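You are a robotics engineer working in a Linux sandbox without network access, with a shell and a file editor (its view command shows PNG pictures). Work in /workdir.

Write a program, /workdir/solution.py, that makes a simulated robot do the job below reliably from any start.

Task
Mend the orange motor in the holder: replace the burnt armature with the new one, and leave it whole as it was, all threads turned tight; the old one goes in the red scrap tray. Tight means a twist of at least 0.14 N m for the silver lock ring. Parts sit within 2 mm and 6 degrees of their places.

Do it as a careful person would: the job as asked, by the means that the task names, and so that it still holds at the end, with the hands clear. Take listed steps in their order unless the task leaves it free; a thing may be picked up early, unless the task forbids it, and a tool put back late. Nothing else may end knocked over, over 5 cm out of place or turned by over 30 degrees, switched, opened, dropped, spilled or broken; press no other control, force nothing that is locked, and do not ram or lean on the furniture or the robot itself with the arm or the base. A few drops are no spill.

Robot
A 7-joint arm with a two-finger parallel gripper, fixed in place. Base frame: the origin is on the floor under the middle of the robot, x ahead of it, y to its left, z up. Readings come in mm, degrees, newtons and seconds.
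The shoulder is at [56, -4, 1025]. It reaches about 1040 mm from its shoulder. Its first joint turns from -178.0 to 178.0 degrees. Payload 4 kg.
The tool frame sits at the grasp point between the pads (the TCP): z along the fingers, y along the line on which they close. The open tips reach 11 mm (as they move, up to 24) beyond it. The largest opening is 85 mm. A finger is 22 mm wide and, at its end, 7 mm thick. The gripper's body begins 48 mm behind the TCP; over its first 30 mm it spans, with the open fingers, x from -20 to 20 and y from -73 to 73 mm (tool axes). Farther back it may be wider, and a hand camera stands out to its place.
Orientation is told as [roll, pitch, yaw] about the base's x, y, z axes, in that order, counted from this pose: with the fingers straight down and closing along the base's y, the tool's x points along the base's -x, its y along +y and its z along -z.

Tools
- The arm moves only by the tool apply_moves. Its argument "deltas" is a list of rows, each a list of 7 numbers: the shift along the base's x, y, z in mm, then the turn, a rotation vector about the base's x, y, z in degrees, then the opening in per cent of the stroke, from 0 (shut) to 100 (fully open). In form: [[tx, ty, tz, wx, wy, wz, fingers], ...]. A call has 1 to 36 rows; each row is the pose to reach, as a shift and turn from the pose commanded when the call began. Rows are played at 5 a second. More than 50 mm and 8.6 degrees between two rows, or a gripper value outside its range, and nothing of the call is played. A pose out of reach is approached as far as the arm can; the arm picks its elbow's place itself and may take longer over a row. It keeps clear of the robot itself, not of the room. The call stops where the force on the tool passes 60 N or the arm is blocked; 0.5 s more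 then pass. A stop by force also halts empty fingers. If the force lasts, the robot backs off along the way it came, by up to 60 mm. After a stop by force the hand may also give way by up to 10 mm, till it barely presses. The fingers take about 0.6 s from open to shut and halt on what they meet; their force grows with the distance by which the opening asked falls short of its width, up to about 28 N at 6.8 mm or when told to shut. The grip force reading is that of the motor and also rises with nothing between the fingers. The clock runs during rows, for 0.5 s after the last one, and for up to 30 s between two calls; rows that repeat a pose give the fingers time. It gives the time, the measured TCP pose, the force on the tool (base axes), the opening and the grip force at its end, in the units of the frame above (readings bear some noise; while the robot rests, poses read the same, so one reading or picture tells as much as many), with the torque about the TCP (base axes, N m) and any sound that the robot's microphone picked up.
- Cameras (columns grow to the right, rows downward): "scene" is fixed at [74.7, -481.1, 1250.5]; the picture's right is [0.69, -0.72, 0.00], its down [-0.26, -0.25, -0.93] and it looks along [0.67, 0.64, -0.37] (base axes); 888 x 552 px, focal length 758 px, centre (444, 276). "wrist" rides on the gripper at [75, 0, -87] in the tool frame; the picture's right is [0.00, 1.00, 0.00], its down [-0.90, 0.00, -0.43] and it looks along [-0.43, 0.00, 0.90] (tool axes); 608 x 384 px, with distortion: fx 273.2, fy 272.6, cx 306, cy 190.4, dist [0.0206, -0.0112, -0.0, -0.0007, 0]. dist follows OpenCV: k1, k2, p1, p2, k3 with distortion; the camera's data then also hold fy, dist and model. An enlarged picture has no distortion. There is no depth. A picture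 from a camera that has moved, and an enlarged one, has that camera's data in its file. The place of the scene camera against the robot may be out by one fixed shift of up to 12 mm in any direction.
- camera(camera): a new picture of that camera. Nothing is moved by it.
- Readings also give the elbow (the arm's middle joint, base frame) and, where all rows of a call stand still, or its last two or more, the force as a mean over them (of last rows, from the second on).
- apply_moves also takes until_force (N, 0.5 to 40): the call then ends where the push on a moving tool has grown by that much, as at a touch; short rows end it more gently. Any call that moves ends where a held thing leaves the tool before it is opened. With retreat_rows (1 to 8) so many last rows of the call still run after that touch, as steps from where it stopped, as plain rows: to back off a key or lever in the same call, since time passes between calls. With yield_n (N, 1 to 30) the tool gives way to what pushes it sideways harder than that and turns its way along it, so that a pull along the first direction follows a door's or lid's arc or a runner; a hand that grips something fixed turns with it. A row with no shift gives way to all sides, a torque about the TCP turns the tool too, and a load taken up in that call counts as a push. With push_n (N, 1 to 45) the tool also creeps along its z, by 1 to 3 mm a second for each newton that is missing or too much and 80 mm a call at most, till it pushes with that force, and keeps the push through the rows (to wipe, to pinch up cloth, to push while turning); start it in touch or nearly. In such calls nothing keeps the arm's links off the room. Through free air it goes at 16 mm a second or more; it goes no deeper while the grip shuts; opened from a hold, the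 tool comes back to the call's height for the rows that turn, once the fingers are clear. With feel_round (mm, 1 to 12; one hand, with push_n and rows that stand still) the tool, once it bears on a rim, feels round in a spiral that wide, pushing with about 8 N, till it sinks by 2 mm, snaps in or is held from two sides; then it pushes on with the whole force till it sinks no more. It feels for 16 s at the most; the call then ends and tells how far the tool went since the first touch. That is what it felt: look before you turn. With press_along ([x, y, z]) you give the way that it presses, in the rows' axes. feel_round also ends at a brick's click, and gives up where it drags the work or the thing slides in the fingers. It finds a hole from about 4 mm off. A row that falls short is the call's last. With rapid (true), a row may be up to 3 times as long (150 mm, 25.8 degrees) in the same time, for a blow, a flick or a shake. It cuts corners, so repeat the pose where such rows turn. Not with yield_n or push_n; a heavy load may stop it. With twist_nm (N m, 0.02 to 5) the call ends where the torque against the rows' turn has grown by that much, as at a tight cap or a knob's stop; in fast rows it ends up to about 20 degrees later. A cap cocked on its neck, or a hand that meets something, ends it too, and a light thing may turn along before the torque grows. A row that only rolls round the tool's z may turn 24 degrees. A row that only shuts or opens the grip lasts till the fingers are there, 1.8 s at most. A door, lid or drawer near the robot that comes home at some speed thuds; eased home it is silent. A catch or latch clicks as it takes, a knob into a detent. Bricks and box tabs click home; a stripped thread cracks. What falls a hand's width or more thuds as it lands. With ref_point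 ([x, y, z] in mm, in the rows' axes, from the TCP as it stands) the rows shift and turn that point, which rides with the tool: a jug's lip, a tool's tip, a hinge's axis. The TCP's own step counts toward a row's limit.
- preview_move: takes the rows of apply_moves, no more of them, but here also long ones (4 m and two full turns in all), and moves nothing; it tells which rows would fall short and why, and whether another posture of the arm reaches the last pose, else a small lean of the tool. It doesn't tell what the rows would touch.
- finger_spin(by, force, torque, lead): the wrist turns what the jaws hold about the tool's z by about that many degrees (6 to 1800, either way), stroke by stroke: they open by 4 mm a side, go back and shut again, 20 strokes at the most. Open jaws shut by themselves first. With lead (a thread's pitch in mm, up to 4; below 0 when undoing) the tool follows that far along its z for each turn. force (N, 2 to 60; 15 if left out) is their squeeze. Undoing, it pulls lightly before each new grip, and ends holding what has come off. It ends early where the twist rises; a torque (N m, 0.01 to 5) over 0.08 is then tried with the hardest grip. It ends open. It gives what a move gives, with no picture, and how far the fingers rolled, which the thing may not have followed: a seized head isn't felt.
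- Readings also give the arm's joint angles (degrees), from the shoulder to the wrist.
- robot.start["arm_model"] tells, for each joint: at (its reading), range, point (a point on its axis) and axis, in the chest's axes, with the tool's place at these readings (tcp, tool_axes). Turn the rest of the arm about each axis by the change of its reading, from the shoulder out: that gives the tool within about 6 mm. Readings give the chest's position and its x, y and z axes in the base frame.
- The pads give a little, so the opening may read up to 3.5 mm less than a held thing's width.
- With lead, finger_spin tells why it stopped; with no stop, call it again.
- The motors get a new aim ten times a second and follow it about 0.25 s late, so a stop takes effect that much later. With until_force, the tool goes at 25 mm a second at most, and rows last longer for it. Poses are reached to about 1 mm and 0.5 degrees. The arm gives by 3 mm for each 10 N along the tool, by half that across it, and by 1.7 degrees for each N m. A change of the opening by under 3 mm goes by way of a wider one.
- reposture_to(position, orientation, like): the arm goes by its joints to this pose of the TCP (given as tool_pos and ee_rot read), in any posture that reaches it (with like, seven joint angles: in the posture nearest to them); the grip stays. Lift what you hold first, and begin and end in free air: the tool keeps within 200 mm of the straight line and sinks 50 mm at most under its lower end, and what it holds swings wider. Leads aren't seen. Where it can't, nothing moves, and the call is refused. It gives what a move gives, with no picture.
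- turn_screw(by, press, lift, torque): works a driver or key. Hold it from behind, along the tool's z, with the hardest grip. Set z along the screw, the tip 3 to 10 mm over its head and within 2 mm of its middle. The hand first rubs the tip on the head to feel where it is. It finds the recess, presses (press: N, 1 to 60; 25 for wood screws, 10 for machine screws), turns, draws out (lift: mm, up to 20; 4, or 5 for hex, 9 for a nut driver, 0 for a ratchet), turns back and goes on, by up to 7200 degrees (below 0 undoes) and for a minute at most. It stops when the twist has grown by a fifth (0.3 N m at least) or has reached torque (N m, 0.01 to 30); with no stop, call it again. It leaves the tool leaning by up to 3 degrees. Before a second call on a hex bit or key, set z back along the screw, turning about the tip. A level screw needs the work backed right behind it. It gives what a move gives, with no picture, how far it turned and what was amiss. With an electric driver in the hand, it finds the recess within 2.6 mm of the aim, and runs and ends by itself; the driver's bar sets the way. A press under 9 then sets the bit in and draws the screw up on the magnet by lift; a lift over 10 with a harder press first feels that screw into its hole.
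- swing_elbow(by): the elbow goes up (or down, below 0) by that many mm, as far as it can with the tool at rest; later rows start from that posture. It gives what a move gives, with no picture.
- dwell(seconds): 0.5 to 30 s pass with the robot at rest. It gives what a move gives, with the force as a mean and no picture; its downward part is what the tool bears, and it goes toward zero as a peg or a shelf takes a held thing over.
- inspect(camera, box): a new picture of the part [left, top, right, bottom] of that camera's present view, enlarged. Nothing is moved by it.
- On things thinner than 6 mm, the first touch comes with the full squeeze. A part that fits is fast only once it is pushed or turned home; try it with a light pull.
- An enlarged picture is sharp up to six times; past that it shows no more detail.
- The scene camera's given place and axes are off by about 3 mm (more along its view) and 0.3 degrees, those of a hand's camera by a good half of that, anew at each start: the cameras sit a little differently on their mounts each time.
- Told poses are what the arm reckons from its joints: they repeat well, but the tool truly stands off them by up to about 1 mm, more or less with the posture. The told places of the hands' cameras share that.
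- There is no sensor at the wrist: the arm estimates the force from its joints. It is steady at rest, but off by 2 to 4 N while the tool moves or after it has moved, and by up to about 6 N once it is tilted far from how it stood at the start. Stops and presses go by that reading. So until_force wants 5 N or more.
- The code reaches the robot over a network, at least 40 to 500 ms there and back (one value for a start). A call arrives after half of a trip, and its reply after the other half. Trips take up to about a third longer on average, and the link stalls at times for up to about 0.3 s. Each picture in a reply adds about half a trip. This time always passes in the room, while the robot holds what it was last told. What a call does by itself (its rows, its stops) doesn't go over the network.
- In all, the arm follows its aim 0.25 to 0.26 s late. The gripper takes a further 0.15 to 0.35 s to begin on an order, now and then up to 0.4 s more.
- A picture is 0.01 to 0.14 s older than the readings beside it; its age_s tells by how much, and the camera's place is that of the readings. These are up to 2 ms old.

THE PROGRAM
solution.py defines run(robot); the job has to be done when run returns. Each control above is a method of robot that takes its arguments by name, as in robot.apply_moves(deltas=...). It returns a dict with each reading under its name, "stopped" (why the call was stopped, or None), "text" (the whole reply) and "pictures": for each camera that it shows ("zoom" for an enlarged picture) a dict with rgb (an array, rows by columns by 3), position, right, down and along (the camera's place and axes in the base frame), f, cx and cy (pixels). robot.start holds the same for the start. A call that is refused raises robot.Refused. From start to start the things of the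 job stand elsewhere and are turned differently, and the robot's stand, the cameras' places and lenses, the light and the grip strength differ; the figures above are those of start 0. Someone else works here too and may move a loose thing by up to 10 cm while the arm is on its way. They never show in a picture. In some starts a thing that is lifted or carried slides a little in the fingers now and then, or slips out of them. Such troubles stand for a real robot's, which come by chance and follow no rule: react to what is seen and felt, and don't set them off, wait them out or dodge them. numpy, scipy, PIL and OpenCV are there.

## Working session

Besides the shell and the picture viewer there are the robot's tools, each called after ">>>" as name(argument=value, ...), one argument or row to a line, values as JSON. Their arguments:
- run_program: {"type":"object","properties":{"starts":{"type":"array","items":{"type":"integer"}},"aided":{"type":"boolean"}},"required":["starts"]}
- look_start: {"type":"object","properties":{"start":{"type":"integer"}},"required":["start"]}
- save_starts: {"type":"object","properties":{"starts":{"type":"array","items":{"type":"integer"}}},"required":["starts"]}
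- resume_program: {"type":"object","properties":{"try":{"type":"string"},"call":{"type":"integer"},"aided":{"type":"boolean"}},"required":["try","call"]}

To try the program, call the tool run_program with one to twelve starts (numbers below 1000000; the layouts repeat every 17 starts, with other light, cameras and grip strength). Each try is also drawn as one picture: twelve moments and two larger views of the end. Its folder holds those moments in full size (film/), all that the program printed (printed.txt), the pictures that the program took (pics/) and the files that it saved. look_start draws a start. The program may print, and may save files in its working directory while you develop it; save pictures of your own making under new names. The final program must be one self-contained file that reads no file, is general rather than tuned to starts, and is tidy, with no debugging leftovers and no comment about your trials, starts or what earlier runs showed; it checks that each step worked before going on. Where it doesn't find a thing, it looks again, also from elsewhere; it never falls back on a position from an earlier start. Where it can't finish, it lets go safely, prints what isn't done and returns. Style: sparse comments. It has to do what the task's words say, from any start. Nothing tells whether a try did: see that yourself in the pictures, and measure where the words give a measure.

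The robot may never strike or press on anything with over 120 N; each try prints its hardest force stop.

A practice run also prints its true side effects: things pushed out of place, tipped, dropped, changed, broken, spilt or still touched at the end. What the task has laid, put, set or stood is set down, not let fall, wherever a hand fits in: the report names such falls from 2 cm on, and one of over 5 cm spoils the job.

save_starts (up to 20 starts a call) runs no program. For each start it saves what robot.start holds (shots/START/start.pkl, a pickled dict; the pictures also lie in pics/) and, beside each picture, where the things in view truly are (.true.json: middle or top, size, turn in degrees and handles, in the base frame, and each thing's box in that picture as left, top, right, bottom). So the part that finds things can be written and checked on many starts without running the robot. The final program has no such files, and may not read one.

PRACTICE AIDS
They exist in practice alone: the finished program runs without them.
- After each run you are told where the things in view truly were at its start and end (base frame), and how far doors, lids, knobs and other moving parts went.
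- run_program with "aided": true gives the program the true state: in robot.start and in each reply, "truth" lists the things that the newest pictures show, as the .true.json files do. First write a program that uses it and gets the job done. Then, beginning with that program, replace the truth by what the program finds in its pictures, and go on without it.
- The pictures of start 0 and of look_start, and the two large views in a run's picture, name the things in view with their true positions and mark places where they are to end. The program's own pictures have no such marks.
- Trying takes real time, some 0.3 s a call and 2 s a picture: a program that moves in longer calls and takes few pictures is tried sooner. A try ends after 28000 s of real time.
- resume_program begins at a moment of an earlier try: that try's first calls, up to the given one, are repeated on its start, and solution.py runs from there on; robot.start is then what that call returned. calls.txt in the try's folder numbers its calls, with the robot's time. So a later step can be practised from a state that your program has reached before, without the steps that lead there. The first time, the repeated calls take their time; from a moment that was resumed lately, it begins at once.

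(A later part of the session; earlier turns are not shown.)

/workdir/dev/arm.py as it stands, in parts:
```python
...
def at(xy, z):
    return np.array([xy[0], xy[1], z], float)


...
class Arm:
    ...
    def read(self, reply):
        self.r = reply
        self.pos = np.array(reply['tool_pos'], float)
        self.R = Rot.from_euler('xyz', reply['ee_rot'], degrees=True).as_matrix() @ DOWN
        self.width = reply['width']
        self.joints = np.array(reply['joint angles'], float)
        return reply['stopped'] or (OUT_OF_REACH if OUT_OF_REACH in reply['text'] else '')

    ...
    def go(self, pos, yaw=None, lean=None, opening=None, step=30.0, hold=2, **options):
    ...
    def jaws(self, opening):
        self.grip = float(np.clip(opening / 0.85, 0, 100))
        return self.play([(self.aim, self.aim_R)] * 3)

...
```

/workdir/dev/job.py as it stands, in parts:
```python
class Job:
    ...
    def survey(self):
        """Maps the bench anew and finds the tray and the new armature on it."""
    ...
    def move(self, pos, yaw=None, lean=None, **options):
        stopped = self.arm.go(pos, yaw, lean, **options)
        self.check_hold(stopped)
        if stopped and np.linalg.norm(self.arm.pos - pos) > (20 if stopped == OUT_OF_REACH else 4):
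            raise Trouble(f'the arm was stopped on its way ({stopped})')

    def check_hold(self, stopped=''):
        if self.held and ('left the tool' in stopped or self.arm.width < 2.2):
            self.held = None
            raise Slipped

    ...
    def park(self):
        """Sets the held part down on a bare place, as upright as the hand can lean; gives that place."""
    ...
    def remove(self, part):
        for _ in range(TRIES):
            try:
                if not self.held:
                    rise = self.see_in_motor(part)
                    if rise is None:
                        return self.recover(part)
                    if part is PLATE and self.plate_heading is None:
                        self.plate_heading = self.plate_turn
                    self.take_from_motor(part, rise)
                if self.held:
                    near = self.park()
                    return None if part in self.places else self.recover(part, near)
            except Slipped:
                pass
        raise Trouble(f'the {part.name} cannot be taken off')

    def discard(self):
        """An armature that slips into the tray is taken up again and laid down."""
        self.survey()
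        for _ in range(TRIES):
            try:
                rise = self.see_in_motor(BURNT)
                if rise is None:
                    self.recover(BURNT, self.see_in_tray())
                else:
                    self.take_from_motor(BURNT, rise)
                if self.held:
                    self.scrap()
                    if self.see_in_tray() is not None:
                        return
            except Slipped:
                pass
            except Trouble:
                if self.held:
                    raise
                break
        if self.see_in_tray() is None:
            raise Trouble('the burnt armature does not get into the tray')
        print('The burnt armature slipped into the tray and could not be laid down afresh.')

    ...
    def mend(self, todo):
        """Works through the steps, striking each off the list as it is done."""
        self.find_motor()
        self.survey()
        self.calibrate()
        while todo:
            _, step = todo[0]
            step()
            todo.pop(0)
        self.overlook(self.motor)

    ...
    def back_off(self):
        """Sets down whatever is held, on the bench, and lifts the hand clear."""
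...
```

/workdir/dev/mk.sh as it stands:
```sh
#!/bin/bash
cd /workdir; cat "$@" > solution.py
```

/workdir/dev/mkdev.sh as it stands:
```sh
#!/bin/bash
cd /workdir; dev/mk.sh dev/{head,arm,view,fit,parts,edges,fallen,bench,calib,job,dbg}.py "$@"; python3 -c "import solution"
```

View /workdir/runs/052_start410/film.png

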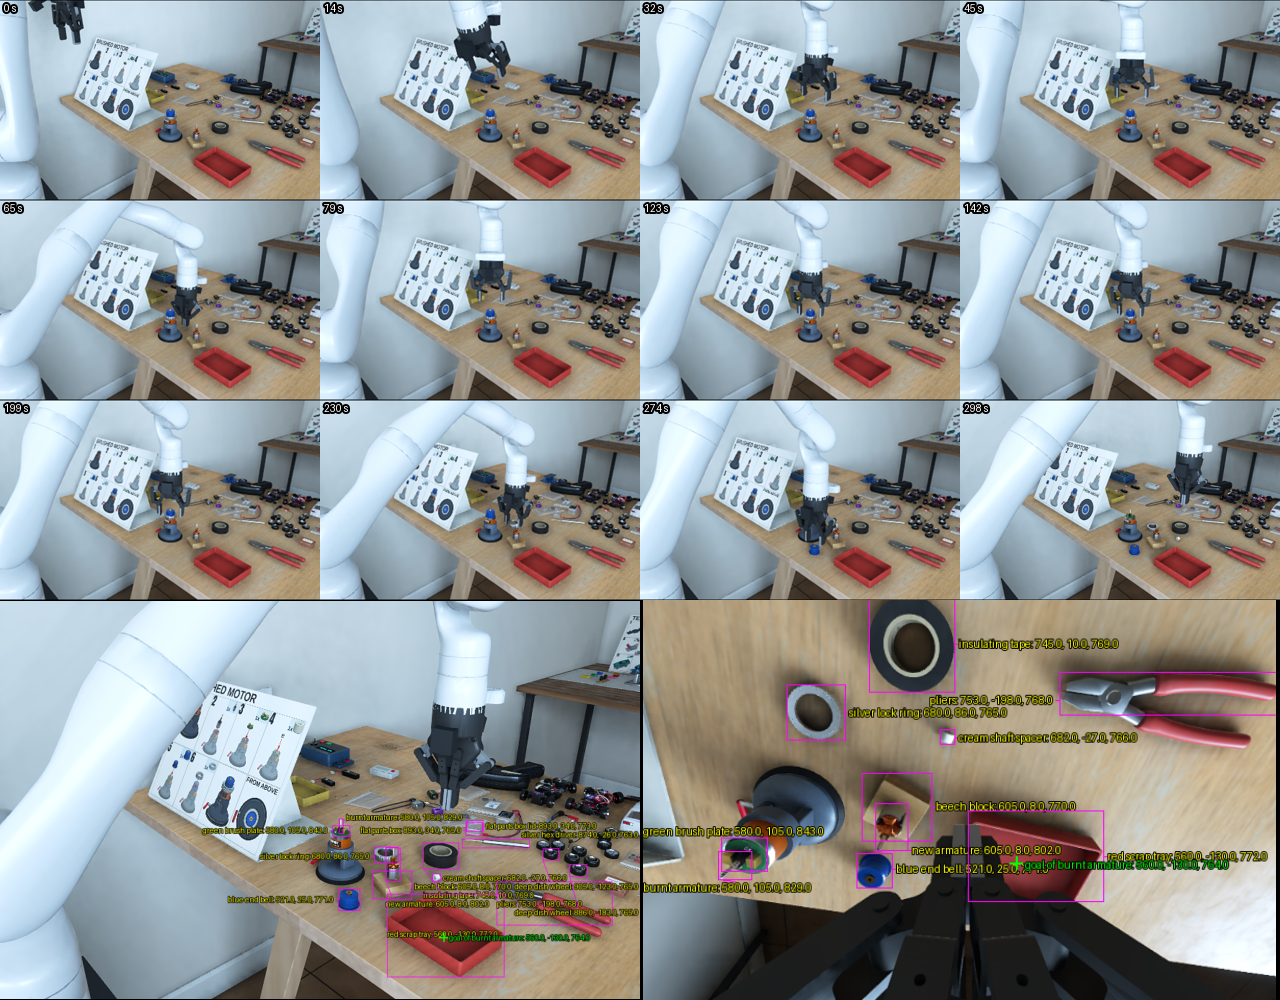

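```bash
cd /workdir && cat dev/head.py dev/run.py && cat dev/dbg.py | head -150; grep -n "left the tool" dev/*.py | grep -v "solution_\|job_0"
```

```text
"""Replaces the armature of the brushed motor in the holder."""
from contextlib import suppress
from dataclasses import dataclass
from functools import cache, partial
from itertools import product

import cv2
import numpy as np
from scipy.ndimage import gaussian_filter1d
from scipy.optimize import least_squares, minimize
from scipy.spatial.transform import Rotation as Rot

UP = np.array([0.0, 0.0, 1.0])
DOWN = np.diag([-1.0, 1.0, -1.0])
SHOULDER = np.array([56.0, -4.0, 1025.0])
WRIST_TO_TCP, WRIST_NEAREST, WRIST_FARTHEST = 309.5, 360.0, 726.0
LEANS = (-50.0, 62.0)  # how far the hand can lean down by the bench
EYE = np.array([75.0, 0.0, -87.0])
EYE_AXES = np.array([[0.0, 1.0, 0.0], [-0.9026, 0.0, -0.4304], [-0.4304, 0.0, 0.9026]])
ABOVE_FINGERS = 225  # rows of the hand camera's picture that open fingers leave free
USUAL_BENCH = 760.0
WOOD = np.array([170.0, 140.0, 105.0])

# Heights above the bench, in mm.
CAN_RIM, BUSH_TOP, SHAFT_TOP, BLOCK_FOOT, TRAY_FLOOR, TRAY_RIM = 80.0, 102.5, 105.3, 6.0, 4.0, 24.0
THREAD, PITCH = 3.2, 1.0  # the lock ring's travel, in all and for one turn
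TRAY_SIZE = (135.0, 100.0)
TRIES = 4
OUT_OF_REACH = 'out of reach'


class Trouble(Exception):
    pass


class Slipped(Exception):
    def __str__(self):
        return 'a part slipped out of the fingers'


def run(robot):
    job = Job(robot)
    todo = job.steps()
    try:
        job.mend(todo)
    except Exception as trouble:
        print(f'Stopped: {trouble}. Not done: {", ".join(name for name, _ in todo) or "nothing"}.')
        with suppress(robot.Refused):
            job.back_off()


import builtins, pickle, traceback, sys
TRUTH, DATA, STATE, SNAP = {}, [], {}, {}
KEYS = {'silver lock ring': 'lock ring', 'blue end bell': 'end bell', 'cream shaft spacer': 'spacer', 'green brush plate': 'brush plate',
        'burnt armature': 'burnt armature', 'new armature': 'new armature', 'red scrap tray': 'tray', 'beech block': 'block', 'motor leaflet': 'leaflet'}
PARTS = {p.name: p for p in (RING, BELL, SPACER, PLATE, NEW, BURNT)}


def short(x):
    if isinstance(x, (np.ndarray, float)):
        return np.round(x, 2).tolist()
    if isinstance(x, (tuple, list)):
        return [short(y) for y in x]
    return x.name if isinstance(x, Part) else x if isinstance(x, (str, int, bool, dict, np.generic, type(None))) else '_'


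def log(*a):
    with open('log.txt', 'a') as f:
        builtins.print(*[short(x) for x in a], file=f)


def traced(f, name):
    def inner(*a, **k):
        out = f(*a, **k)
        log('   >', name, [x for x in a if isinstance(x, Part)], out)
        return out
    return inner


def snapshot(job):
    return dict(motor=job.motor, bench=job.bench, mount=job.mount, gains=job.gains, tray=job.tray, block=job.block, foot=job.foot, axis=job.axis,
                plate_turn=job.plate_turn, plate_heading=job.plate_heading, held=job.held and job.held.name,
                places={p.name: xy for p, xy in job.places.items()}, todo=len(STATE['todo']), grip=job.arm.grip)


class Spy:
    def __init__(self, robot):
        self._r, self.start, self.Refused, self.n = robot, robot.start, robot.Refused, 0
        if 'wrist' not in (self.start.get('pictures') or {}):
            self.start = dict(self.start, pictures=robot.camera(camera='wrist')['pictures'])
        self.note('start', {}, robot.start)

    def note(self, name, kw, r):
        job = STATE.get('job')
        frames = []
        f = sys._getframe()
        while f:
            if isinstance(f.f_locals.get('self'), Job) and f.f_code.co_name not in ('inner', 'mend', 'move', 'zoom', 'close_up', 'look'):
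                frames.append(f.f_code.co_name)
                if isinstance(f.f_locals.get('part'), Part):
                    STATE['part'] = f.f_locals['part'].name
            f = f.f_back
        where = '<'.join(frames)
        moved = []
        for t in r.get('truth', []):
            k = KEYS.get(t['name'])
            if k and 'centre' in t:
                old = TRUTH.get(k)
                if old is None or np.abs(np.subtract(old['centre'], t['centre'])).max() > 1.5 or abs(old.get('tilt', 0) - t.get('tilt', 0)) > 2:
                    moved.append(k)
                TRUTH[k] = t
        held = job.held.name if job and job.held else None
        line = f"{self.n} t={r.get('clock', '')} {name} {where} [{STATE.get('part')}]"
        if name == 'preview_move':
            line += ' ' + r['text'].replace('\n', ' | ')[:300]
        elif 'tool_pos' in r and name not in ('camera', 'inspect'):
            line += f" pos={r['tool_pos']} rot={r['ee_rot']} F={r['contact_force']} w={r['width']} q={[round(q) for q in r['joint angles']]}"
            skip = ('chest', 'elbow', 'joint', 'clock', 'tool_pos', 'ee_rot', 'contact_force', 'wrist_torque', 'width', 'grip_force', 'mean force')
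            extra = ' | '.join(l for l in r['text'].splitlines() if not l.startswith(skip))
            extra = extra.replace("the force on the tool changed by as much as was asked; the commanded pose now lies on the row's line, as far along as the tool got", 'TOUCH')
            if extra:
                line += ' !! ' + extra
            if held in TRUTH and any(KEYS.get(t['name']) == held for t in r.get('truth', [])):
                R = Rot.from_euler('xyz', r['ee_rot'], degrees=True).as_matrix() @ DOWN
                line += f" HELD {held} {np.round(R.T @ (np.array(TRUTH[held]['centre']) - r['tool_pos']), 1).tolist()} tilt {TRUTH[held].get('tilt')}"
        for k in moved:
            if k != held:
                line += f" MOVED {k} {TRUTH[k]['centre']} yaw {TRUTH[k].get('yaw')} tilt {TRUTH[k].get('tilt')}"
        log(line)
        if job:
            SNAP[self.n] = snapshot(job)
        if name in ('camera', 'inspect') and job:
            pic = dict(next(iter(r['pictures'].values())))
            pic['rgb'] = cv2.imencode('.png', np.asarray(pic['rgb'], np.uint8))[1]
            DATA.append(dict(snapshot(job), n=self.n, where=where, pic=pic, truth=dict(TRUTH), pos=job.arm.pos, R=job.arm.R, width=job.arm.width,
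                             part=STATE.get('part')))

    def __getattr__(self, name):
        def call(**kw):
            r = getattr(self._r, name)(**kw)
            self.n += 1
            self.note(name, kw, r)
            return r
        return call


for _n in ('fit_outline', 'tower_heading', 'solve_mount', 'fit_fallen', 'identify'):
    globals()[_n] = traced(globals()[_n], _n)
for _n in ('see_in_motor', 'lower_to', 'free_spot', 'spot_is_bare', 'choose_grasp', 'see_in_tray', 'clues', 'best_reachable'):
    setattr(Job, _n, traced(getattr(Job, _n), _n))
_detour = Job.detour


def _logged_detour(self, *a):
    via = _detour(self, *a)
    if via is not None:
        log('   > detour', via)
    return via


Job.detour = _logged_detour
_fit_held = fit_held


def fit_held(view, part, foot, axes, pivot, higher):
    f, a, m = _fit_held(view, part, foot, axes, pivot, higher)
    log('   > fit_held', part, 'shift', axes.T @ (f - foot), 'pitch', float(np.degrees(np.arcsin(axes[:, 0] @ a[:, 2]))), 'match', m / part.clear)
    return f, a, m


def run(robot):
    job = STATE['job'] = Job(Spy(robot))
    todo = STATE['todo'] = job.steps()
    try:
        globals().get('dev_main', Job.mend)(job, todo)
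        log('DONE')
    except Exception:
        log('FAILED', traceback.format_exc()[-900:])
        print('FAILED', traceback.format_exc()[-200:])
        try:
            job.look()
            job.back_off()
        except Exception:
            log(traceback.format_exc()[-300:])
    pickle.dump(DATA, open('data.pkl', 'wb'))
    pickle.dump(SNAP, open('snap.pkl', 'wb'))
dev/job.py:193:        if self.held and ('left the tool' in stopped or self.arm.width < 2.2):
dev/x4.py:22:        return 'the held thing left the tool'
dev/x6.py:24:        return 'the held thing left the tool'
```

```bash
cd /workdir && python3 - <<'E'
p='dev/job.py'
s=open(p).read()
def rep(a,b):
    global s
    assert s.count(a)==1,a
    s=s.replace(a,b)
rep('''        self.check_hold(stopped)
        if stopped and np.linalg.norm(self.arm.pos - pos) >''','''        self.check_hold(stopped)
        if LOST in stopped:
            # The fingers are known to be empty, so this stop tells of an earlier slip.
            stopped = self.arm.go(pos, yaw, lean, **options)
        if stopped and np.linalg.norm(self.arm.pos - pos) >''')
rep("('left the tool' in stopped or","(LOST in stopped or")
rep('''striking each off the list as it is done."""''','''striking each off the list as it is done; one that fails is begun once more."""''')
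rep('''            step()
            todo.pop(0)''','''            try:
                step()
            except Trouble:
                self.back_off()
                self.survey()
                step()
            todo.pop(0)''')
rep('''        if self.held:
            try:
                self.park()
            except (Trouble, Slipped):
                pass
        if self.held:
            arm.go(at(arm.aim, self.bench + 15), step=4.0, hold=0, until_force=6)
            arm.jaws(arm.width + 14)
''','''        if self.held:
            with suppress(Trouble, Slipped):
                self.park()
        if self.held:
            arm.go(at(arm.aim, self.bench + 15), step=4.0, hold=0, until_force=6)
            arm.jaws(arm.width + 14)
            self.held = None
''')
open(p,'w').write(s)
p='dev/head.py'
s=open(p).read()
rep("OUT_OF_REACH = 'out of reach'","OUT_OF_REACH, LOST = 'out of reach', 'left the tool'")
open(p,'w').write(s)
p='dev/dbg.py'
s=open(p).read()
rep("'clues', 'best_reachable')","'clues', 'best_reachable', 'back_off')")
open(p,'w').write(s)
E
grep -n "LOST" dev/{head,arm,view,fit,parts,edges,fallen,bench,calib,job}.py; bash dev/mkdev.sh; grep -l "left the tool" runs/*/log.txt | tr '\n' ' '
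```

```text
dev/head.py:29:OUT_OF_REACH, LOST = 'out of reach', 'left the tool'
dev/job.py:189:        if LOST in stopped:
dev/job.py:196:        if self.held and (LOST in stopped or self.arm.width < 2.2):
runs/015_start14/log.txt runs/018_start119/log.txt runs/018_start121/log.txt runs/024_start120/log.txt runs/029_start21/log.txt runs/029_start23/log.txt runs/039_start134/log.txt runs/047_start228/log.txt runs/047_start230/log.txt runs/048_start246/log.txt runs/049_start235/log.txt runs/049_start263/log.txt 
```

>>> run_program(
  starts=[410,14,119,121,134,208,230,246],
  aided=true,
)

```text
start 410: the program ran to its end; ended at 833 s after 319 calls; force stops 0; side effects: none; picture: runs/053_start410/film.png
truly, at the start (base frame, mm): new armature middle [605.0, 8.0, 802.0], turned -119.0 degrees; blue end bell middle [580.0, 105.0, 851.0], turned -90.0 degrees; silver lock ring middle [580.0, 105.0, 840.0], turned -90.0 degrees; red scrap tray top [560.0, -130.0, 764.0], turned -93.0 degrees; motor leaflet middle [584.0, 442.0, 893.0], turned -89.0 degrees
truly, at the end (base frame, mm): new armature middle [580.0, 105.0, 829.0], turned -109.0 degrees; blue end bell middle [580.0, 105.0, 851.0], turned -90.0 degrees; silver lock ring middle [580.0, 105.0, 840.0], turned -135.0 degrees; burnt armature middle [562.0, -122.0, 775.0], turned 177.0 degrees; red scrap tray top [560.0, -130.0, 764.0], turned -93.0 degrees; beech block middle [605.0, 8.0, 770.0], turned -111.0 degrees; red scrap tray middle [560.0, -130.0, 772.0], turned -93.0 degrees; insulating tape middle [745.0, 10.0, 769.0], turned 90.0 degrees; motor leaflet middle [584.0, 442.0, 893.0], turned -89.0 degrees
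truly, parts that move: flat parts box lid turns from 0 (shut) to 170 (open) degrees: -0 at the start, -0 to -0 on the way, -0 at the end

start 14: the program ran to its end; ended at 715 s after 294 calls; force stops 0; side effects: none; picture: runs/053_start14/film.png
truly, at the start (base frame, mm): new armature middle [663.0, -37.0, 802.0], turned -69.0 degrees; blue end bell middle [580.0, 5.0, 851.0], turned -90.0 degrees; silver lock ring middle [580.0, 5.0, 840.0], turned -90.0 degrees; red scrap tray top [560.0, -230.0, 764.0], turned -93.0 degrees; motor leaflet middle [583.0, 374.0, 893.0], turned -93.0 degrees
truly, at the end (base frame, mm): new armature middle [580.0, 5.0, 829.0], turned -66.0 degrees; blue end bell middle [580.0, 5.0, 851.0], turned -90.0 degrees; silver lock ring middle [580.0, 5.0, 840.0], turned -116.0 degrees; burnt armature middle [560.0, -224.0, 775.0], turned 177.0 degrees; red scrap tray top [560.0, -230.0, 764.0], turned -93.0 degrees; beech block middle [663.0, -36.0, 770.0], turned -61.0 degrees; red scrap tray middle [560.0, -230.0, 772.0], turned -93.0 degrees; insulating tape middle [745.0, -90.0, 769.0], turned 90.0 degrees; motor leaflet middle [583.0, 374.0, 893.0], turned -93.0 degrees
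truly, parts that move: flat parts box lid turns from 0 (shut) to 170 (open) degrees: -0 at the start, -0 to -0 on the way, -0 at the end

start 119: the program ran to its end; ended at 770 s after 277 calls; force stops 0; side effects: none; picture: runs/053_start119/film.png
truly, at the start (base frame, mm): new armature middle [665.0, 44.0, 802.0], turned -102.0 degrees; blue end bell middle [730.0, 105.0, 851.0], turned -90.0 degrees; silver lock ring middle [730.0, 105.0, 840.0], turned -90.0 degrees; red scrap tray top [710.0, -130.0, 764.0], turned -93.0 degrees; beech block middle [665.0, 44.0, 770.0], turned -94.0 degrees
truly, at the end (base frame, mm): new armature middle [730.0, 106.0, 829.0], turned -97.0 degrees; blue end bell middle [730.0, 105.0, 851.0], turned -89.0 degrees; silver lock ring middle [730.0, 105.0, 840.0], turned -102.0 degrees; burnt armature middle [710.0, -118.0, 775.0], turned 175.0 degrees; red scrap tray top [710.0, -130.0, 764.0], turned -93.0 degrees; beech block middle [665.0, 44.0, 770.0], turned -94.0 degrees; red scrap tray middle [710.0, -130.0, 772.0], turned -93.0 degrees; insulating tape middle [895.0, 10.0, 769.0], turned 90.0 degrees; motor leaflet middle [741.0, 425.0, 893.0], turned -88.0 degrees
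truly, parts that move: flat parts box lid turns from 0 (shut) to 170 (open) degrees: -0 at the start, -0 to -0 on the way, -0 at the end

start 121: the program ran to its end; ended at 743 s after 333 calls; force stops 0; side effects: none; picture: runs/053_start121/film.png
truly, at the start (base frame, mm): new armature middle [605.0, 8.0, 802.0], turned -119.0 degrees; blue end bell middle [580.0, 105.0, 851.0], turned -90.0 degrees; silver lock ring middle [580.0, 105.0, 840.0], turned -90.0 degrees; red scrap tray top [560.0, -130.0, 764.0], turned -93.0 degrees; motor leaflet middle [584.0, 442.0, 893.0], turned -89.0 degrees; beech block middle [605.0, 8.0, 770.0], turned -111.0 degrees
truly, at the end (base frame, mm): new armature middle [580.0, 105.0, 829.0], turned -109.0 degrees; green brush plate middle [580.0, 105.0, 843.0], turned -90.0 degrees; cream shaft spacer middle [659.0, -29.0, 764.0], turned -71.0 degrees; blue end bell middle [521.0, 25.0, 771.0], turned -90.0 degrees; silver lock ring middle [681.0, 116.0, 765.0], turned -1.0 degrees; burnt armature middle [561.0, -122.0, 775.0], turned 177.0 degrees; red scrap tray top [560.0, -131.0, 764.0], turned -93.0 degrees; red scrap tray middle [560.0, -131.0, 772.0], turned -93.0 degrees; beech block middle [605.0, 8.0, 770.0], turned -111.0 degrees; insulating tape middle [745.0, 10.0, 769.0], turned 90.0 degrees; pliers middle [753.0, -198.0, 768.0], turned 94.0 degrees; silver hex driver middle [874.0, -26.0, 763.0], turned 90.0 degrees; deep-dish wheel middle [886.0, -183.0, 765.0], turned 100.0 degrees; deep-dish wheel middle [905.0, -123.0, 765.0], turned -11.0 degrees; brown screw carton lid middle [875.0, -248.0, 773.0], turned 93.0 degrees; flat parts box middle [893.0, 34.0, 765.0],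 turned 114.0 degrees
truly, parts that move: flat parts box lid turns from 0 (shut) to 170 (open) degrees: -0 at the start, -0 to -0 on the way, -0 at the end
FAILED                                 ~~~~~~~~~~~^^^^^^
  File "solution.py", line 1396, in search
    raise Trouble(f'the {part.name} is not to be found')
<run_path>.Trouble: the spacer is not to be found

start 134: the program ran to its end; ended at 718 s after 274 calls; force stops 0; side effects: none; picture: runs/053_start134/film.png
truly, at the start (base frame, mm): new armature middle [778.0, 32.0, 802.0], turned -87.0 degrees; blue end bell middle [730.0, 105.0, 851.0], turned -90.0 degrees; silver lock ring middle [730.0, 105.0, 840.0], turned -90.0 degrees; red scrap tray top [710.0, -130.0, 764.0], turned -93.0 degrees; red scrap tray middle [710.0, -130.0, 772.0], turned -93.0 degrees
truly, at the end (base frame, mm): new armature middle [730.0, 105.0, 829.0], turned -81.0 degrees; blue end bell middle [730.0, 105.0, 851.0], turned -90.0 degrees; silver lock ring middle [730.0, 105.0, 840.0], turned -101.0 degrees; burnt armature middle [711.0, -122.0, 775.0], turned 178.0 degrees; red scrap tray top [710.0, -130.0, 764.0], turned -93.0 degrees; beech block middle [779.0, 32.0, 770.0], turned -79.0 degrees; red scrap tray middle [710.0, -130.0, 772.0], turned -93.0 degrees; insulating tape middle [895.0, 10.0, 769.0], turned 90.0 degrees
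truly, parts that move: flat parts box lid turns from 0 (shut) to 170 (open) degrees: -0 at the start, -0 to -0 on the way, -0 at the end

start 208: the program ran to its end; ended at 760 s after 295 calls; force stops 0; side effects: none; picture: runs/053_start208/film.png
truly, at the start (base frame, mm): new armature middle [594.0, -496.0, 802.0], turned -116.0 degrees; blue end bell middle [520.0, -442.0, 851.0], turned -135.0 degrees; silver lock ring middle [520.0, -442.0, 840.0], turned -135.0 degrees; red scrap tray top [339.0, -594.0, 764.0], turned -138.0 degrees; red scrap tray middle [339.0, -594.0, 772.0], turned -138.0 degrees
truly, at the end (base frame, mm): new armature middle [520.0, -442.0, 829.0], turned -116.0 degrees; blue end bell middle [520.0, -442.0, 851.0], turned -136.0 degrees; silver lock ring middle [520.0, -442.0, 840.0], turned -105.0 degrees; burnt armature middle [343.0, -589.0, 775.0], turned 132.0 degrees; red scrap tray top [339.0, -594.0, 764.0], turned -138.0 degrees; beech block middle [594.0, -496.0, 770.0], turned -108.0 degrees; red scrap tray middle [339.0, -594.0, 772.0], turned -138.0 degrees; motor leaflet middle [752.0, -212.0, 893.0], turned -138.0 degrees; insulating tape middle [569.0, -626.0, 769.0], turned 45.0 degrees
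truly, parts that move: flat parts box lid turns from 0 (shut) to 170 (open) degrees: -0 at the start, -0 to -0 on the way, -0 at the end

start 230: the program ran to its end; ended at 634 s after 315 calls; force stops 0; side effects: brush plate on the floor; picture: runs/053_start230/film.png
truly, at the start (base frame, mm): new armature middle [711.0, -13.0, 802.0], turned -73.0 degrees; blue end bell middle [630.0, 5.0, 851.0], turned -90.0 degrees; silver lock ring middle [630.0, 5.0, 840.0], turned -90.0 degrees; red scrap tray top [610.0, -230.0, 764.0], turned -93.0 degrees; motor leaflet middle [644.0, 390.0, 893.0], turned -90.0 degrees; beech block middle [711.0, -13.0, 770.0], turned -65.0 degrees
truly, at the end (base frame, mm): new armature middle [630.0, 5.0, 829.0], turned -71.0 degrees; cream shaft spacer middle [700.0, 75.0, 764.0], turned -45.0 degrees; blue end bell middle [610.0, -95.0, 771.0], turned -150.0 degrees; silver lock ring middle [690.0, -104.0, 765.0], turned 29.0 degrees; burnt armature middle [611.0, -221.0, 775.0], turned 176.0 degrees; red scrap tray top [610.0, -231.0, 764.0], turned -93.0 degrees; beech block middle [711.0, -13.0, 770.0], turned -65.0 degrees; red scrap tray middle [610.0, -231.0, 772.0], turned -93.0 degrees; insulating tape middle [795.0, -90.0, 769.0], turned 90.0 degrees; motor leaflet middle [644.0, 390.0, 893.0], turned -90.0 degrees; servo extension lead middle [909.0, 123.0, 761.0]; corner zip bag middle [895.0, 185.0, 761.0], turned 90.0 degrees; parts tray middle [805.0, 320.0, 770.0], turned 88.0 degrees; silver can motor middle [947.0, 80.0, 767.0], turned -10.0 degrees; flat parts box lid middle [943.0, -66.0, 773.0], turned to -0.0 degrees (shut 0.0, open 170.0); flat parts box middle [943.0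, -66.0, 765.0], turned 114.0 degrees
truly, parts that move: flat parts box lid turns from 0 (shut) to 170 (open) degrees: -0 at the start, -0 to -0 on the way, -0 at the end
FAILED                            ~~~~~~~~~~~^^^^^^
  File "solution.py", line 1396, in search
    raise Trouble(f'the {part.name} is not to be found')
<run_path>.Trouble: the brush plate is not to be found

start 246: the program ran to its end; ended at 703 s after 274 calls; force stops 0; side effects: none; picture: runs/053_start246/film.png
truly, at the start (base frame, mm): new armature middle [684.0, -71.0, 802.0], turned -70.0 degrees; blue end bell middle [630.0, 5.0, 851.0], turned -90.0 degrees; silver lock ring middle [630.0, 5.0, 840.0], turned -90.0 degrees; red scrap tray top [610.0, -230.0, 764.0], turned -93.0 degrees; beech block middle [684.0, -71.0, 770.0], turned -62.0 degrees; red scrap tray middle [610.0, -230.0, 772.0], turned -93.0 degrees; motor leaflet middle [631.0, 336.0, 893.0], turned -91.0 degrees
truly, at the end (base frame, mm): new armature middle [630.0, 5.0, 829.0], turned -64.0 degrees; blue end bell middle [630.0, 5.0, 851.0], turned -94.0 degrees; silver lock ring middle [630.0, 5.0, 840.0], turned -106.0 degrees; burnt armature middle [607.0, -214.0, 775.0], turned 179.0 degrees; red scrap tray top [610.0, -230.0, 764.0], turned -93.0 degrees; beech block middle [684.0, -71.0, 770.0], turned -62.0 degrees; red scrap tray middle [610.0, -230.0, 772.0], turned -93.0 degrees; motor leaflet middle [631.0, 336.0, 893.0], turned -91.0 degrees; insulating tape middle [795.0, -90.0, 769.0], turned 90.0 degrees
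truly, parts that move: flat parts box lid turns from 0 (shut) to 170 (open) degrees: -0 at the start, -0 to -0 on the way, -0 at the end
```

```bash
cd /workdir; python3 dev/events.py 053 500; cat dev/lg.sh; grep -n "left the tool\|MOVED spacer" runs/053_start121/log.txt | cut -c1-330
```

```text
053_start119 DONE -170 -170 -170 -170 -170 -170 -170 170 170 170 170 170 170 135T 1T
    206 detour; 217 detour; 239 held lock ring [0.42, -0.06, -2.27] p-1.04 m0.91
053_start121 FAILED -170 -170 -170 -170 -170 -170 -170
    199 rise spacer:  stopped in row 9: the held thing left the tool; the command; 205 not in motor spacer; 210 search spacer; 234 search spacer; 246 search spacer; 275 search spacer; 299 search spacer; 311 search spacer
053_start134 DONE -170 -170 -170 -170 -170 -170 -170 170 170 170 170 170 170 135T 1T
053_start14 DONE -170 -170 -170 -170 -170 -170 -170 170 170 170 170 170 170 170 8T 2T
    199 search spacer
053_start208 DONE -170 -170 -170 -170 -170 -170 -170 170 170 170 170 170 170 135T 2T
    69 park lock ring high 1.94; 118 detour; 129 detour; 174 detour; 185 detour; 241 search lock ring
053_start230 FAILED -170 -170 -170 -170 -170 -170 -170
    70 park lock ring high 1.76; 180 rise brush plate:  heard: thud HELD brush plate [-0.1, -0.2, 125.6] tilt 42; 181 travel brush plate:  stopped in row 3: the held thing left the tool; the command; 187 not in motor brush plate; 191 search brush plate; 196 detour; 200 travel brush plate:  out of reach, approached as far as the arm can: row 1; 202 travel brush plate:  out of reach, approached as far as the arm can: row 1; 210 travel brush plate:  heard: thud, thud | stopped in row 10: the held thing
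053_start246 DONE -170 -170 -170 -170 -170 -170 -170 170 170 170 170 170 170 135T 1T
    70 park lock ring high 2.47
053_start410 DONE -170 -170 -170 -170 -170 -170 -170 170 170 170 170 170 170 135T 1T
    69 park lock ring high 2.01; 164 held new armature [1.16, -0.1, -0.44] p-1.23 m0.57; 181 travel brush plate:  heard: thud | stopped in row 8: the held thing left the too; 187 not in motor brush plate; 191 search brush plate; 263 search lock ring
#!/bin/bash
# lg.sh RUN FROM TO : compact log
sed -e 's/apply_moves/mv/' -e 's/ t=[0-9.]*//' -e 's/\(mv\|camera\|inspect\|preview_move\) \([a-z_]*\(<[a-z_]*\)\?\)[a-z_<]*/\2/' -e 's/ F=\[[^,]*, [^,]*, \([^]]*\)\]/ Fz=\1/' -e 's/, /,/g' -e 's/out of reach,approached as far as the arm can/OOR/' /workdir/runs/$1/log.txt | grep -v 'every row is in reach' | awk -v a=${2:-0} -v b=${3:-9999} '/^[0-9]/{n=$1} n>=a&&n<=b' | cut -c1-${4:-200}
15:14 t= inspect calibrate [None] MOVED spacer [580.0, 105.0, 852.0] yaw -90.0 tilt 0
261:199 t=500.6 apply_moves rise<travel<fit_in<install [spacer] pos=[680.8, -24.6, 905.6] rot=[-0.1, 0.0, -168.0] F=[0.9, 0.3, -0.1] w=0.0 q=[14, 52, 40, 57, -31, 79, 32] !! stopped in row 9: the held thing left the tool; the commanded pose is now the measured one HELD spacer [-22.2, 0.0, 141.6] tilt 180
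```

```bash
cd /workdir && grep -n "left the tool\|MOVED brush plate" runs/053_start230/log.txt | cut -c1-400
```

```text
103:85 t= camera spot_is_bare<park<remove [end bell] MOVED brush plate [630.0, 5.0, 843.0] yaw -90.0 tilt 0
236:181 t=426.7 apply_moves travel<fit_in<install [brush plate] pos=[581.8, 67.0, 908.8] rot=[0.2, 0.1, 168.3] F=[0.3, -1.2, 1.0] w=0.0 q=[28, 39, 35, 83, -23, 66, -1] !! stopped in row 3: the held thing left the tool; the commanded pose is now the measured one HELD brush plate [-21.1, -67.7, 143.5] tilt 180
277:210 t=479.3 apply_moves travel<park<recover<install [brush plate] pos=[558.4, 36.5, 908.9] rot=[0.3, 14.0, 178.2] F=[-0.4, -0.3, -1.0] w=0.0 q=[18, 26, 17, 104, -10, 38, 2] !! heard: thud, thud | stopped in row 10: the held thing left the tool; the commanded pose is now the measured one HELD brush plate [-357.6, -169.5, 839.5] tilt 169
278:211 t=480.2 apply_moves rise<travel<see_in_motor<install [brush plate] pos=[558.4, 38.5, 914.3] rot=[-0.1, 14.2, 178.1] F=[-1.2, 0.2, 1.0] w=0.0 q=[18, 25, 17, 104, -10, 38, 2] MOVED brush plate [419.0, 213.0, 5.0] yaw -114.0 tilt 180
```

```bash
cd /workdir && bash dev/lg.sh 053_start121 192 262 260
```

```text
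192 see_on_bench<take_from_bench [spacer]
   > fit_outline ['spacer'] [[680.41,-24.43,759.87],0.75]
193 take_from_bench<install [spacer] pos=[680.5,-24.2,805.7] rot=[-0.1,0.0,-168.0] Fz=-0.6 w=27.6 q=[14,59,37,64,-34,67,35]
194 see_on_bench<take_from_bench [spacer]
   > fit_outline ['spacer'] [[680.71,-24.28,759.87],0.74]
195 take_from_bench<install [spacer] pos=[680.8,-24.5,801.9] rot=[-0.1,0.0,-168.0] Fz=-0.2 w=27.6 q=[14,59,37,65,-34,67,35]
196 close_on<take_from_bench [spacer] pos=[681.0,-24.3,785.3] rot=[-0.1,0.0,-168.0] Fz=-0.3 w=27.6 q=[14,60,37,65,-35,65,35]
197 close_on<take_from_bench [spacer] pos=[681.0,-24.3,785.4] rot=[-0.1,0.0,-168.0] Fz=-0.2 w=12.0 q=[14,60,37,65,-35,65,35]
198 take_from_bench<install [spacer] pos=[681.0,-24.1,805.7] rot=[-0.1,0.0,-168.0] Fz=-0.8 w=12.0 q=[14,58,37,64,-34,67,34] HELD spacer [0.0,-0.1,21.7] tilt 0
199 rise<travel [spacer] pos=[680.8,-24.6,905.6] rot=[-0.1,0.0,-168.0] Fz=-0.1 w=0.0 q=[14,52,40,57,-31,79,32] !! stopped in row 9: the held thing left the tool; the commanded pose is now the measured one HELD spacer [-22.2,0.0,141.6] tilt 180
200 rise<travel [spacer] pos=[681.1,-24.8,915.7] rot=[-0.1,0.1,-168.0] Fz=-0.2 w=0.0 q=[13,52,40,56,-31,80,31]
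201 travel<see_in_motor [spacer] pos=[579.5,105.8,915.7] rot=[-0.1,0.0,-168.0] Fz=-1.2 w=27.9 q=[34,40,42,81,-28,69,22]
202 travel<see_in_motor [spacer] pos=[579.5,105.7,895.3] rot=[-0.1,0.0,-168.0] Fz=-1.3 w=27.9 q=[34,42,40,83,-28,66,23]
203 see_in_motor<install [spacer]
   > fit_outline ['spacer'] [[579.51,105.5,845.17],0.1]
204 travel<see_in_motor [spacer] pos=[560.1,101.5,914.8] rot=[-0.1,0.0,-168.0] Fz=-1.1 w=27.9 q=[36,38,41,86,-26,66,23]
205 see_in_motor<install [spacer]
   > fit_outline ['spacer'] [[579.36,105.2,844.95],0.18]
   > see_in_motor ['spacer'] None
206 travel<overlook [spacer] pos=[448.1,98.3,1051.8] rot=[-0.1,25.1,-168.4] Fz=0.7 w=85.1 q=[66,-7,46,116,11,44,-13]
207 overlook<survey [spacer]
208 travel<overlook [spacer] pos=[474.9,-28.7,1052.0] rot=[-0.1,25.1,-168.4] Fz=1.4 w=85.1 q=[69,-7,75,113,-1,45,19]
209 overlook<survey [spacer]
210 reposture_to survey<search<recover<install [spacer] pos=[475.3,-28.8,1052.5] rot=[0.3,25.1,177.0] Fz=1.3 w=85.1 q=[0,-1,4,112,0,44,1]
   > clues ['spacer'] [[579.44,105.65,831.87],[773.94,12.15,759.87],[772.94,17.15,759.87],[582.94,99.65,759.87],[581.44,120.65,759.87],[567.94,-126.35,759.87],[568.44,-123.35,759.87],[681.94,117.15,759.87],[681.94,117.65,759.87]]
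211 travel<hover_by [spacer] pos=[539.7,97.9,914.7] rot=[-0.2,11.9,-168.4] Fz=-0.4 w=40.5 q=[10,25,-2,102,1,41,-1]
212 examine<search [spacer]
213 examine<search [spacer] pos=[548.5,53.4,914.6] rot=[-0.2,11.9,-168.4] Fz=1.1 w=40.5 q=[3,25,-3,102,0,41,6]
214 examine<search [spacer]
   > fit_fallen ['spacer'] [[583.44,100.83,845.28],[-0.99,-0.06,0.11],0.57]
   > identify ['spacer'] None
215 travel<hover_by [spacer] pos=[733.8,11.1,914.9] rot=[-0.2,12.1,-178.9] Fz=0.7 w=40.5 q=[2,47,2,60,-2,61,1]
216 examine<search [spacer]
217 examine<search [spacer] pos=[732.7,56.1,915.1] rot=[-0.2,12.1,-178.9] Fz=0.9 w=40.5 q=[6,47,2,60,-1,61,-3]
218 examine<search [spacer]
   > fit_fallen ['spacer'] [[760.42,12.81,770.42],[-0.98,-0.14,0.14],0.43]
   > identify ['spacer'] None
219 travel<hover_by [spacer] pos=[543.8,91.6,914.7] rot=[0.1,11.8,-169.0] Fz=0.7 w=40.5 q=[10,25,-2,102,1,41,0]
220 examine<search [spacer]
221 examine<search [spacer] pos=[535.2,136.1,914.9] rot=[0.1,11.8,-169.0] Fz=0.3 w=40.5 q=[16,25,-1,101,2,42,-7]
222 examine<search [spacer]
   > fit_fallen ['spacer'] [[590.51,115.26,794.54],[0.84,0.55,-0.01],0.4]
   > identify ['spacer'] None
223 travel<hover_by [spacer] pos=[542.9,111.8,915.4] rot=[0.0,12.2,-166.8] Fz=0.0 w=40.5 q=[11,25,-2,102,1,41,-1]
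224 examine<search [spacer]
225 examine<search [spacer] pos=[553.1,67.9,915.4] rot=[0.0,12.2,-166.8] Fz=0.6 w=40.5 q=[5,25,-3,101,0,41,6]
226 examine<search [spacer]
   > fit_fallen ['spacer'] [[572.3,106.54,789.49],[-0.0,0.99,0.1],0.41]
   > identify ['spacer'] None
227 travel<hover_by [spacer] pos=[528.4,-117.1,915.4] rot=[0.0,11.9,166.6] Fz=0.0 w=40.5 q=[-10,24,6,104,-4,41,5]
228 examine<search [spacer]
229 examine<search [spacer] pos=[539.7,-73.2,915.1] rot=[0.0,11.9,166.7] Fz=0.7 w=40.5 q=[-4,24,6,104,-2,41,-3]
230 examine<search [spacer]
   > fit_fallen ['spacer'] [[551.78,-132.45,784.25],[0.99,-0.02,-0.14],0.51]
   > identify ['spacer'] None
231 travel<overlook [spacer] pos=[623.7,-7.9,1052.1] rot=[-0.1,25.1,-168.3] Fz=0.8 w=85.1 q=[-8,19,-4,88,-7,49,20]
232 overlook<search [spacer]
233 travel<overlook [spacer] pos=[595.0,128.7,1052.0] rot=[-0.1,25.1,-168.3] Fz=1.3 w=85.1 q=[11,17,-4,91,3,47,-4]
234 overlook<search [spacer]
   > clues ['spacer'] [[579.44,105.65,831.87],[772.94,18.15,759.87],[774.44,13.15,759.87],[612.44,118.15,759.87],[610.94,108.65,759.87],[680.94,117.15,759.87],[680.44,116.65,759.87]]
235 travel<hover_by [spacer] pos=[573.5,109.5,915.0] rot=[0.2,12.0,-167.8] Fz=0.6 w=40.5 q=[10,29,-3,96,3,44,-2]
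236 examine<search [spacer]
237 examine<search [spacer] pos=[582.9,65.4,915.1] rot=[0.1,12.0,-167.7] Fz=1.0 w=40.5 q=[4,29,-4,95,1,44,4]
238 examine<search [spacer]
   > fit_fallen ['spacer'] [[621.66,119.16,772.91],[-0.95,-0.31,0.03],0.44]
   > identify ['spacer'] None
239 travel<hover_by [spacer] pos=[642.3,109.4,915.1] rot=[0.0,12.0,-168.8] Fz=0.1 w=40.5 q=[9,36,-3,81,2,50,-1]
240 examine<search [spacer]
241 examine<search [spacer] pos=[650.4,65.1,915.4] rot=[0.0,12.0,-168.8] Fz=0.6 w=40.5 q=[4,37,-4,81,1,51,4]
242 examine<search [spacer]
   > fit_fallen ['spacer'] [[677.87,92.69,764.9],[0.03,1.0,-0.09],0.38]
   > identify ['spacer'] None
243 travel<overlook [spacer] pos=[534.7,-169.3,1052.2] rot=[0.1,24.9,-168.3] Fz=0.5 w=85.1 q=[-36,14,-8,95,-17,53,48]
244 overlook<search [spacer]
245 travel<overlook [spacer] pos=[563.4,-306.2,1051.8] rot=[0.1,24.8,-168.3] Fz=1.3 w=85.1 q=[-45,28,-6,74,-19,64,58]
246 overlook<search [spacer]
   > clues ['spacer'] [[579.44,105.65,831.87],[753.94,23.65,759.87],[569.44,149.65,759.87],[617.94,95.65,759.87],[773.94,21.65,759.87],[611.94,-143.35,759.87],[728.94,-16.35,759.87],[612.44,-98.35,759.87],[561.94,-197.85,759.87],[562.44,-194.35,759.87],[568.94
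247 travel<hover_by [spacer] pos=[713.8,22.4,914.8] rot=[0.1,11.9,-177.7] Fz=0.5 w=40.5 q=[4,44,4,66,-3,58,2]
248 examine<search [spacer]
249 examine<search [spacer] pos=[712.1,67.1,914.8] rot=[0.1,11.9,-177.7] Fz=1.1 w=40.5 q=[8,45,4,65,-3,58,-2]
250 examine<search [spacer]
   > fit_fallen ['spacer'] [[751.41,15.7,775.72],[0.74,0.65,-0.18],0.37]
   > identify ['spacer'] None
251 travel<hover_by [spacer] pos=[531.1,137.9,915.3] rot=[0.1,11.8,-163.3] Fz=0.6 w=40.5 q=[16,25,-1,102,0,41,0]
252 examine<search [spacer]
253 examine<search [spacer] pos=[544.0,95.1,915.2] rot=[0.1,11.8,-163.3] Fz=0.4 w=40.5 q=[9,25,-1,102,-1,42,7]
254 examine<search [spacer]
   > fit_fallen ['spacer'] [[572.78,141.39,781.34],[-0.21,0.98,-0.01],0.48]
   > identify ['spacer'] None
255 travel<hover_by [spacer] pos=[578.7,88.6,914.8] rot=[0.1,11.9,-169.7] Fz=-0.2 w=40.5 q=[10,29,1,96,-1,44,2]
256 examine<search [spacer]
257 examine<search [spacer] pos=[570.6,133.3,915.0] rot=[0.1,11.9,-169.7] Fz=1.5 w=40.5 q=[16,29,2,95,0,44,-5]
258 examine<search [spacer]
   > fit_fallen ['spacer'] [[622.94,99.28,765.12],[-0.99,0.13,0.04],0.39]
   > identify ['spacer'] None
259 travel<hover_by [spacer] pos=[572.5,-133.4,915.1] rot=[0.0,12.1,166.1] Fz=0.5 w=40.5 q=[-10,29,8,95,-6,44,6]
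260 examine<search [spacer]
261 examine<search [spacer] pos=[584.1,-89.9,915.7] rot=[0.0,12.1,166.0] Fz=-0.3 w=40.5 q=[-4,29,8,95,-5,44,0]
262 examine<search [spacer]
   > fit_fallen ['spacer'] [[598.36,-125.51,776.58],[0.99,-0.06,-0.13],0.45]
   > identify ['spacer'] None
```

```bash
cd /workdir && bash dev/lg.sh 053_start230 172 214 280
```

```text
172 travel<take_from_bench [brush plate] pos=[569.6,84.4,915.3] rot=[0.1,0.0,166.1] Fz=1.0 w=38.4 q=[31,38,37,84,-24,66,-4]
173 see_on_bench<take_from_bench [brush plate]
   > fit_outline ['brush plate'] [[569.27,85.06,759.57],0.81]
   > tower_heading [] 75.0
174 take_from_bench<install [brush plate] pos=[569.6,84.9,807.8] rot=[0.1,0.1,166.1] Fz=1.7 w=38.4 q=[28,46,32,91,-29,52,0]
175 see_on_bench<take_from_bench [brush plate]
   > fit_outline ['brush plate'] [[569.79,84.84,759.57],0.75]
   > tower_heading [] 75.0
176 take_from_bench<install [brush plate] pos=[569.4,84.8,803.7] rot=[0.1,0.1,165.1] Fz=0.3 w=38.4 q=[28,46,32,91,-29,51,0]
177 close_on<take_from_bench [brush plate] pos=[569.3,84.6,786.8] rot=[0.1,0.1,165.1] Fz=0.4 w=38.4 q=[28,48,31,92,-30,49,0]
178 close_on<take_from_bench [brush plate] pos=[569.4,84.6,787.1] rot=[0.0,0.1,165.1] Fz=0.5 w=22.8 q=[28,48,31,92,-30,49,0]
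179 take_from_bench<install [brush plate] pos=[569.8,84.6,807.1] rot=[0.0,0.1,165.1] Fz=-0.6 w=22.8 q=[29,46,33,91,-30,52,0] HELD brush plate [0.1,-0.4,22.1] tilt 0
180 rise<travel [brush plate] pos=[569.9,85.0,908.6] rot=[0.1,0.1,165.1] Fz=0.8 w=22.0 q=[31,38,36,85,-24,65,-5] !! heard: thud HELD brush plate [-0.1,-0.2,125.6] tilt 42
181 travel<fit_in [brush plate] pos=[581.8,67.0,908.8] rot=[0.2,0.1,168.3] Fz=1.0 w=0.0 q=[28,39,35,83,-23,66,-1] !! stopped in row 3: the held thing left the tool; the commanded pose is now the measured one HELD brush plate [-21.1,-67.7,143.5] tilt 180
182 rise<travel [brush plate] pos=[581.4,68.4,915.3] rot=[0.1,0.1,168.4] Fz=-0.5 w=0.0 q=[28,38,35,82,-23,66,-1]
183 travel<see_in_motor [brush plate] pos=[629.3,5.6,914.4] rot=[-0.1,-0.1,-179.4] Fz=0.9 w=38.8 q=[16,43,31,71,-22,71,15]
184 travel<see_in_motor [brush plate] pos=[629.2,5.1,895.1] rot=[-0.1,-0.1,-179.4] Fz=2.2 w=38.8 q=[16,44,30,73,-22,68,16]
185 see_in_motor<install [brush plate]
   > fit_outline ['brush plate'] [[629.72,4.69,837.57],0.55]
   > tower_heading [] None
186 travel<see_in_motor [brush plate] pos=[609.4,5.0,914.7] rot=[-0.1,-0.1,-179.4] Fz=0.3 w=38.8 q=[17,41,30,76,-21,69,16]
187 see_in_motor<install [brush plate]
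   > fit_outline ['brush plate'] [[629.94,4.91,838.25],0.58]
   > tower_heading [] None
   > see_in_motor ['brush plate'] None
188 travel<overlook [brush plate] pos=[499.0,23.0,1051.5] rot=[0.0,25.4,-179.0] Fz=-0.1 w=85.2 q=[39,1,36,110,0,43,-2]
189 overlook<survey [brush plate]
190 travel<overlook [brush plate] pos=[500.9,-107.0,1051.3] rot=[0.2,25.1,-178.9] Fz=0.7 w=85.2 q=[22,5,46,107,-18,47,34]
191 overlook<survey [brush plate]
   > clues ['brush plate'] [[575.34,138.96,759.57],[574.84,139.46,759.57],[629.34,4.46,831.57],[615.34,-226.54,759.57],[614.34,-223.04,759.57]]
192 travel<hover_by [brush plate] pos=[512.1,75.1,915.1] rot=[0.2,30.1,-134.3] Fz=0.5 w=40.4 q=[13,20,25,121,-60,38,103]
193 examine<search [brush plate]
194 examine<search [brush plate] pos=[543.7,43.8,914.7] rot=[0.1,30.1,-134.4] Fz=0.7 w=40.4 q=[9,24,26,114,-59,43,104]
195 examine<search [brush plate]
   > fit_fallen ['brush plate'] [[574.26,136.61,767.35],[0.05,-0.01,1.0],0.84]
   > identify ['brush plate'] [[574.41,136.58,770.55],[-0.05,0.01,-1.0]]
   > best_reachable [] [[581.86,129.12,786.95],135.17,-36,29.4]
   > detour [562.99,86.25,914.87]
197 travel<take_fallen [brush plate] pos=[563.3,86.6,914.5] rot=[0.1,30.0,-134.4] Fz=0.8 w=40.4 q=[14,26,24,112,-58,40,96]
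198 travel<take_fallen [brush plate] pos=[563.1,86.0,914.7] rot=[0.1,-24.2,135.1] Fz=-0.2 w=40.4 q=[22,53,51,68,-48,99,-19]
199 travel<take_fallen [brush plate] pos=[581.8,129.7,915.0] rot=[-0.1,-24.1,135.2] Fz=0.0 w=41.6 q=[24,55,49,62,-50,100,-26]
200 swing_elbow travel<take_fallen<recover<install [brush plate] pos=[581.9,129.7,915.3] rot=[-0.1,-24.1,135.2] Fz=0.4 w=41.6 q=[13,49,20,61,-31,91,-37] !! OOR: row 1
201 travel<take_fallen [brush plate] pos=[581.7,129.6,915.4] rot=[-0.3,-35.9,135.3] Fz=-0.8 w=41.6 q=[6,56,16,52,-36,102,-37]
202 swing_elbow travel<take_fallen<recover<install [brush plate] pos=[581.7,129.6,915.4] rot=[-0.3,-35.9,135.3] Fz=0.3 w=41.6 q=[6,56,16,52,-36,102,-37] !! OOR: row 1
203 close_on<take_fallen [brush plate] pos=[581.5,129.4,816.4] rot=[-0.2,-35.9,135.3] Fz=1.5 w=41.6 q=[6,63,15,56,-36,92,-32]
204 close_on<take_fallen [brush plate] pos=[581.9,129.4,786.9] rot=[-0.2,-35.9,135.3] Fz=0.5 w=41.6 q=[6,66,15,57,-36,90,-31]
205 close_on<take_fallen [brush plate] pos=[582.1,129.3,787.1] rot=[0.2,-35.9,135.0] Fz=-0.4 w=29.1 q=[6,66,15,56,-36,90,-31]
206 take_fallen<recover [brush plate] pos=[582.2,129.3,817.7] rot=[0.2,-35.9,135.0] Fz=-0.9 w=29.1 q=[6,63,15,56,-36,92,-32] HELD brush plate [3.6,0.3,24.2] tilt 179
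   > best_reachable [] [[533.34,-62.02,782.35],225.85,62.0]
   > free_spot [] [[549.34,-45.54],225.85,62.0]
208 rise<travel [brush plate] pos=[581.7,129.5,908.7] rot=[0.2,-35.9,135.0] Fz=-0.1 w=29.1 q=[6,57,16,52,-36,102,-37] HELD brush plate [4.0,0.1,23.9] tilt 179
209 travel<park [brush plate] pos=[581.7,129.7,909.4] rot=[0.1,0.0,135.4] Fz=0.4 w=29.1 q=[30,39,28,80,-19,66,-44] HELD brush plate [4.2,-0.4,23.4] tilt 145
210 travel<park [brush plate] pos=[558.4,36.5,908.9] rot=[0.3,14.0,178.2] Fz=-1.0 w=0.0 q=[18,26,17,104,-10,38,2] !! heard: thud,thud | stopped in row 10: the held thing left the tool; the commanded pose is now the measured one HELD brush plate [-357.6,-169.5,839.5] tilt 169
211 rise<travel [brush plate] pos=[558.4,38.5,914.3] rot=[-0.1,14.2,178.1] Fz=1.0 w=0.0 q=[18,25,17,104,-10,38,2] MOVED brush plate [419.0,213.0,5.0] yaw -114.0 tilt 180
212 travel<see_in_motor [brush plate] pos=[629.5,6.8,914.2] rot=[-0.2,0.0,-179.3] Fz=1.2 w=38.8 q=[8,42,15,71,-11,69,8]
213 travel<see_in_motor [brush plate] pos=[629.9,5.4,894.7] rot=[-0.2,0.0,-179.3] Fz=-0.6 w=38.8 q=[8,43,15,73,-11,66,8]
214 see_in_motor<install [brush plate]
   > fit_outline ['brush plate'] [[629.64,4.84,837.87],0.56]
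   > tower_heading [] None
```

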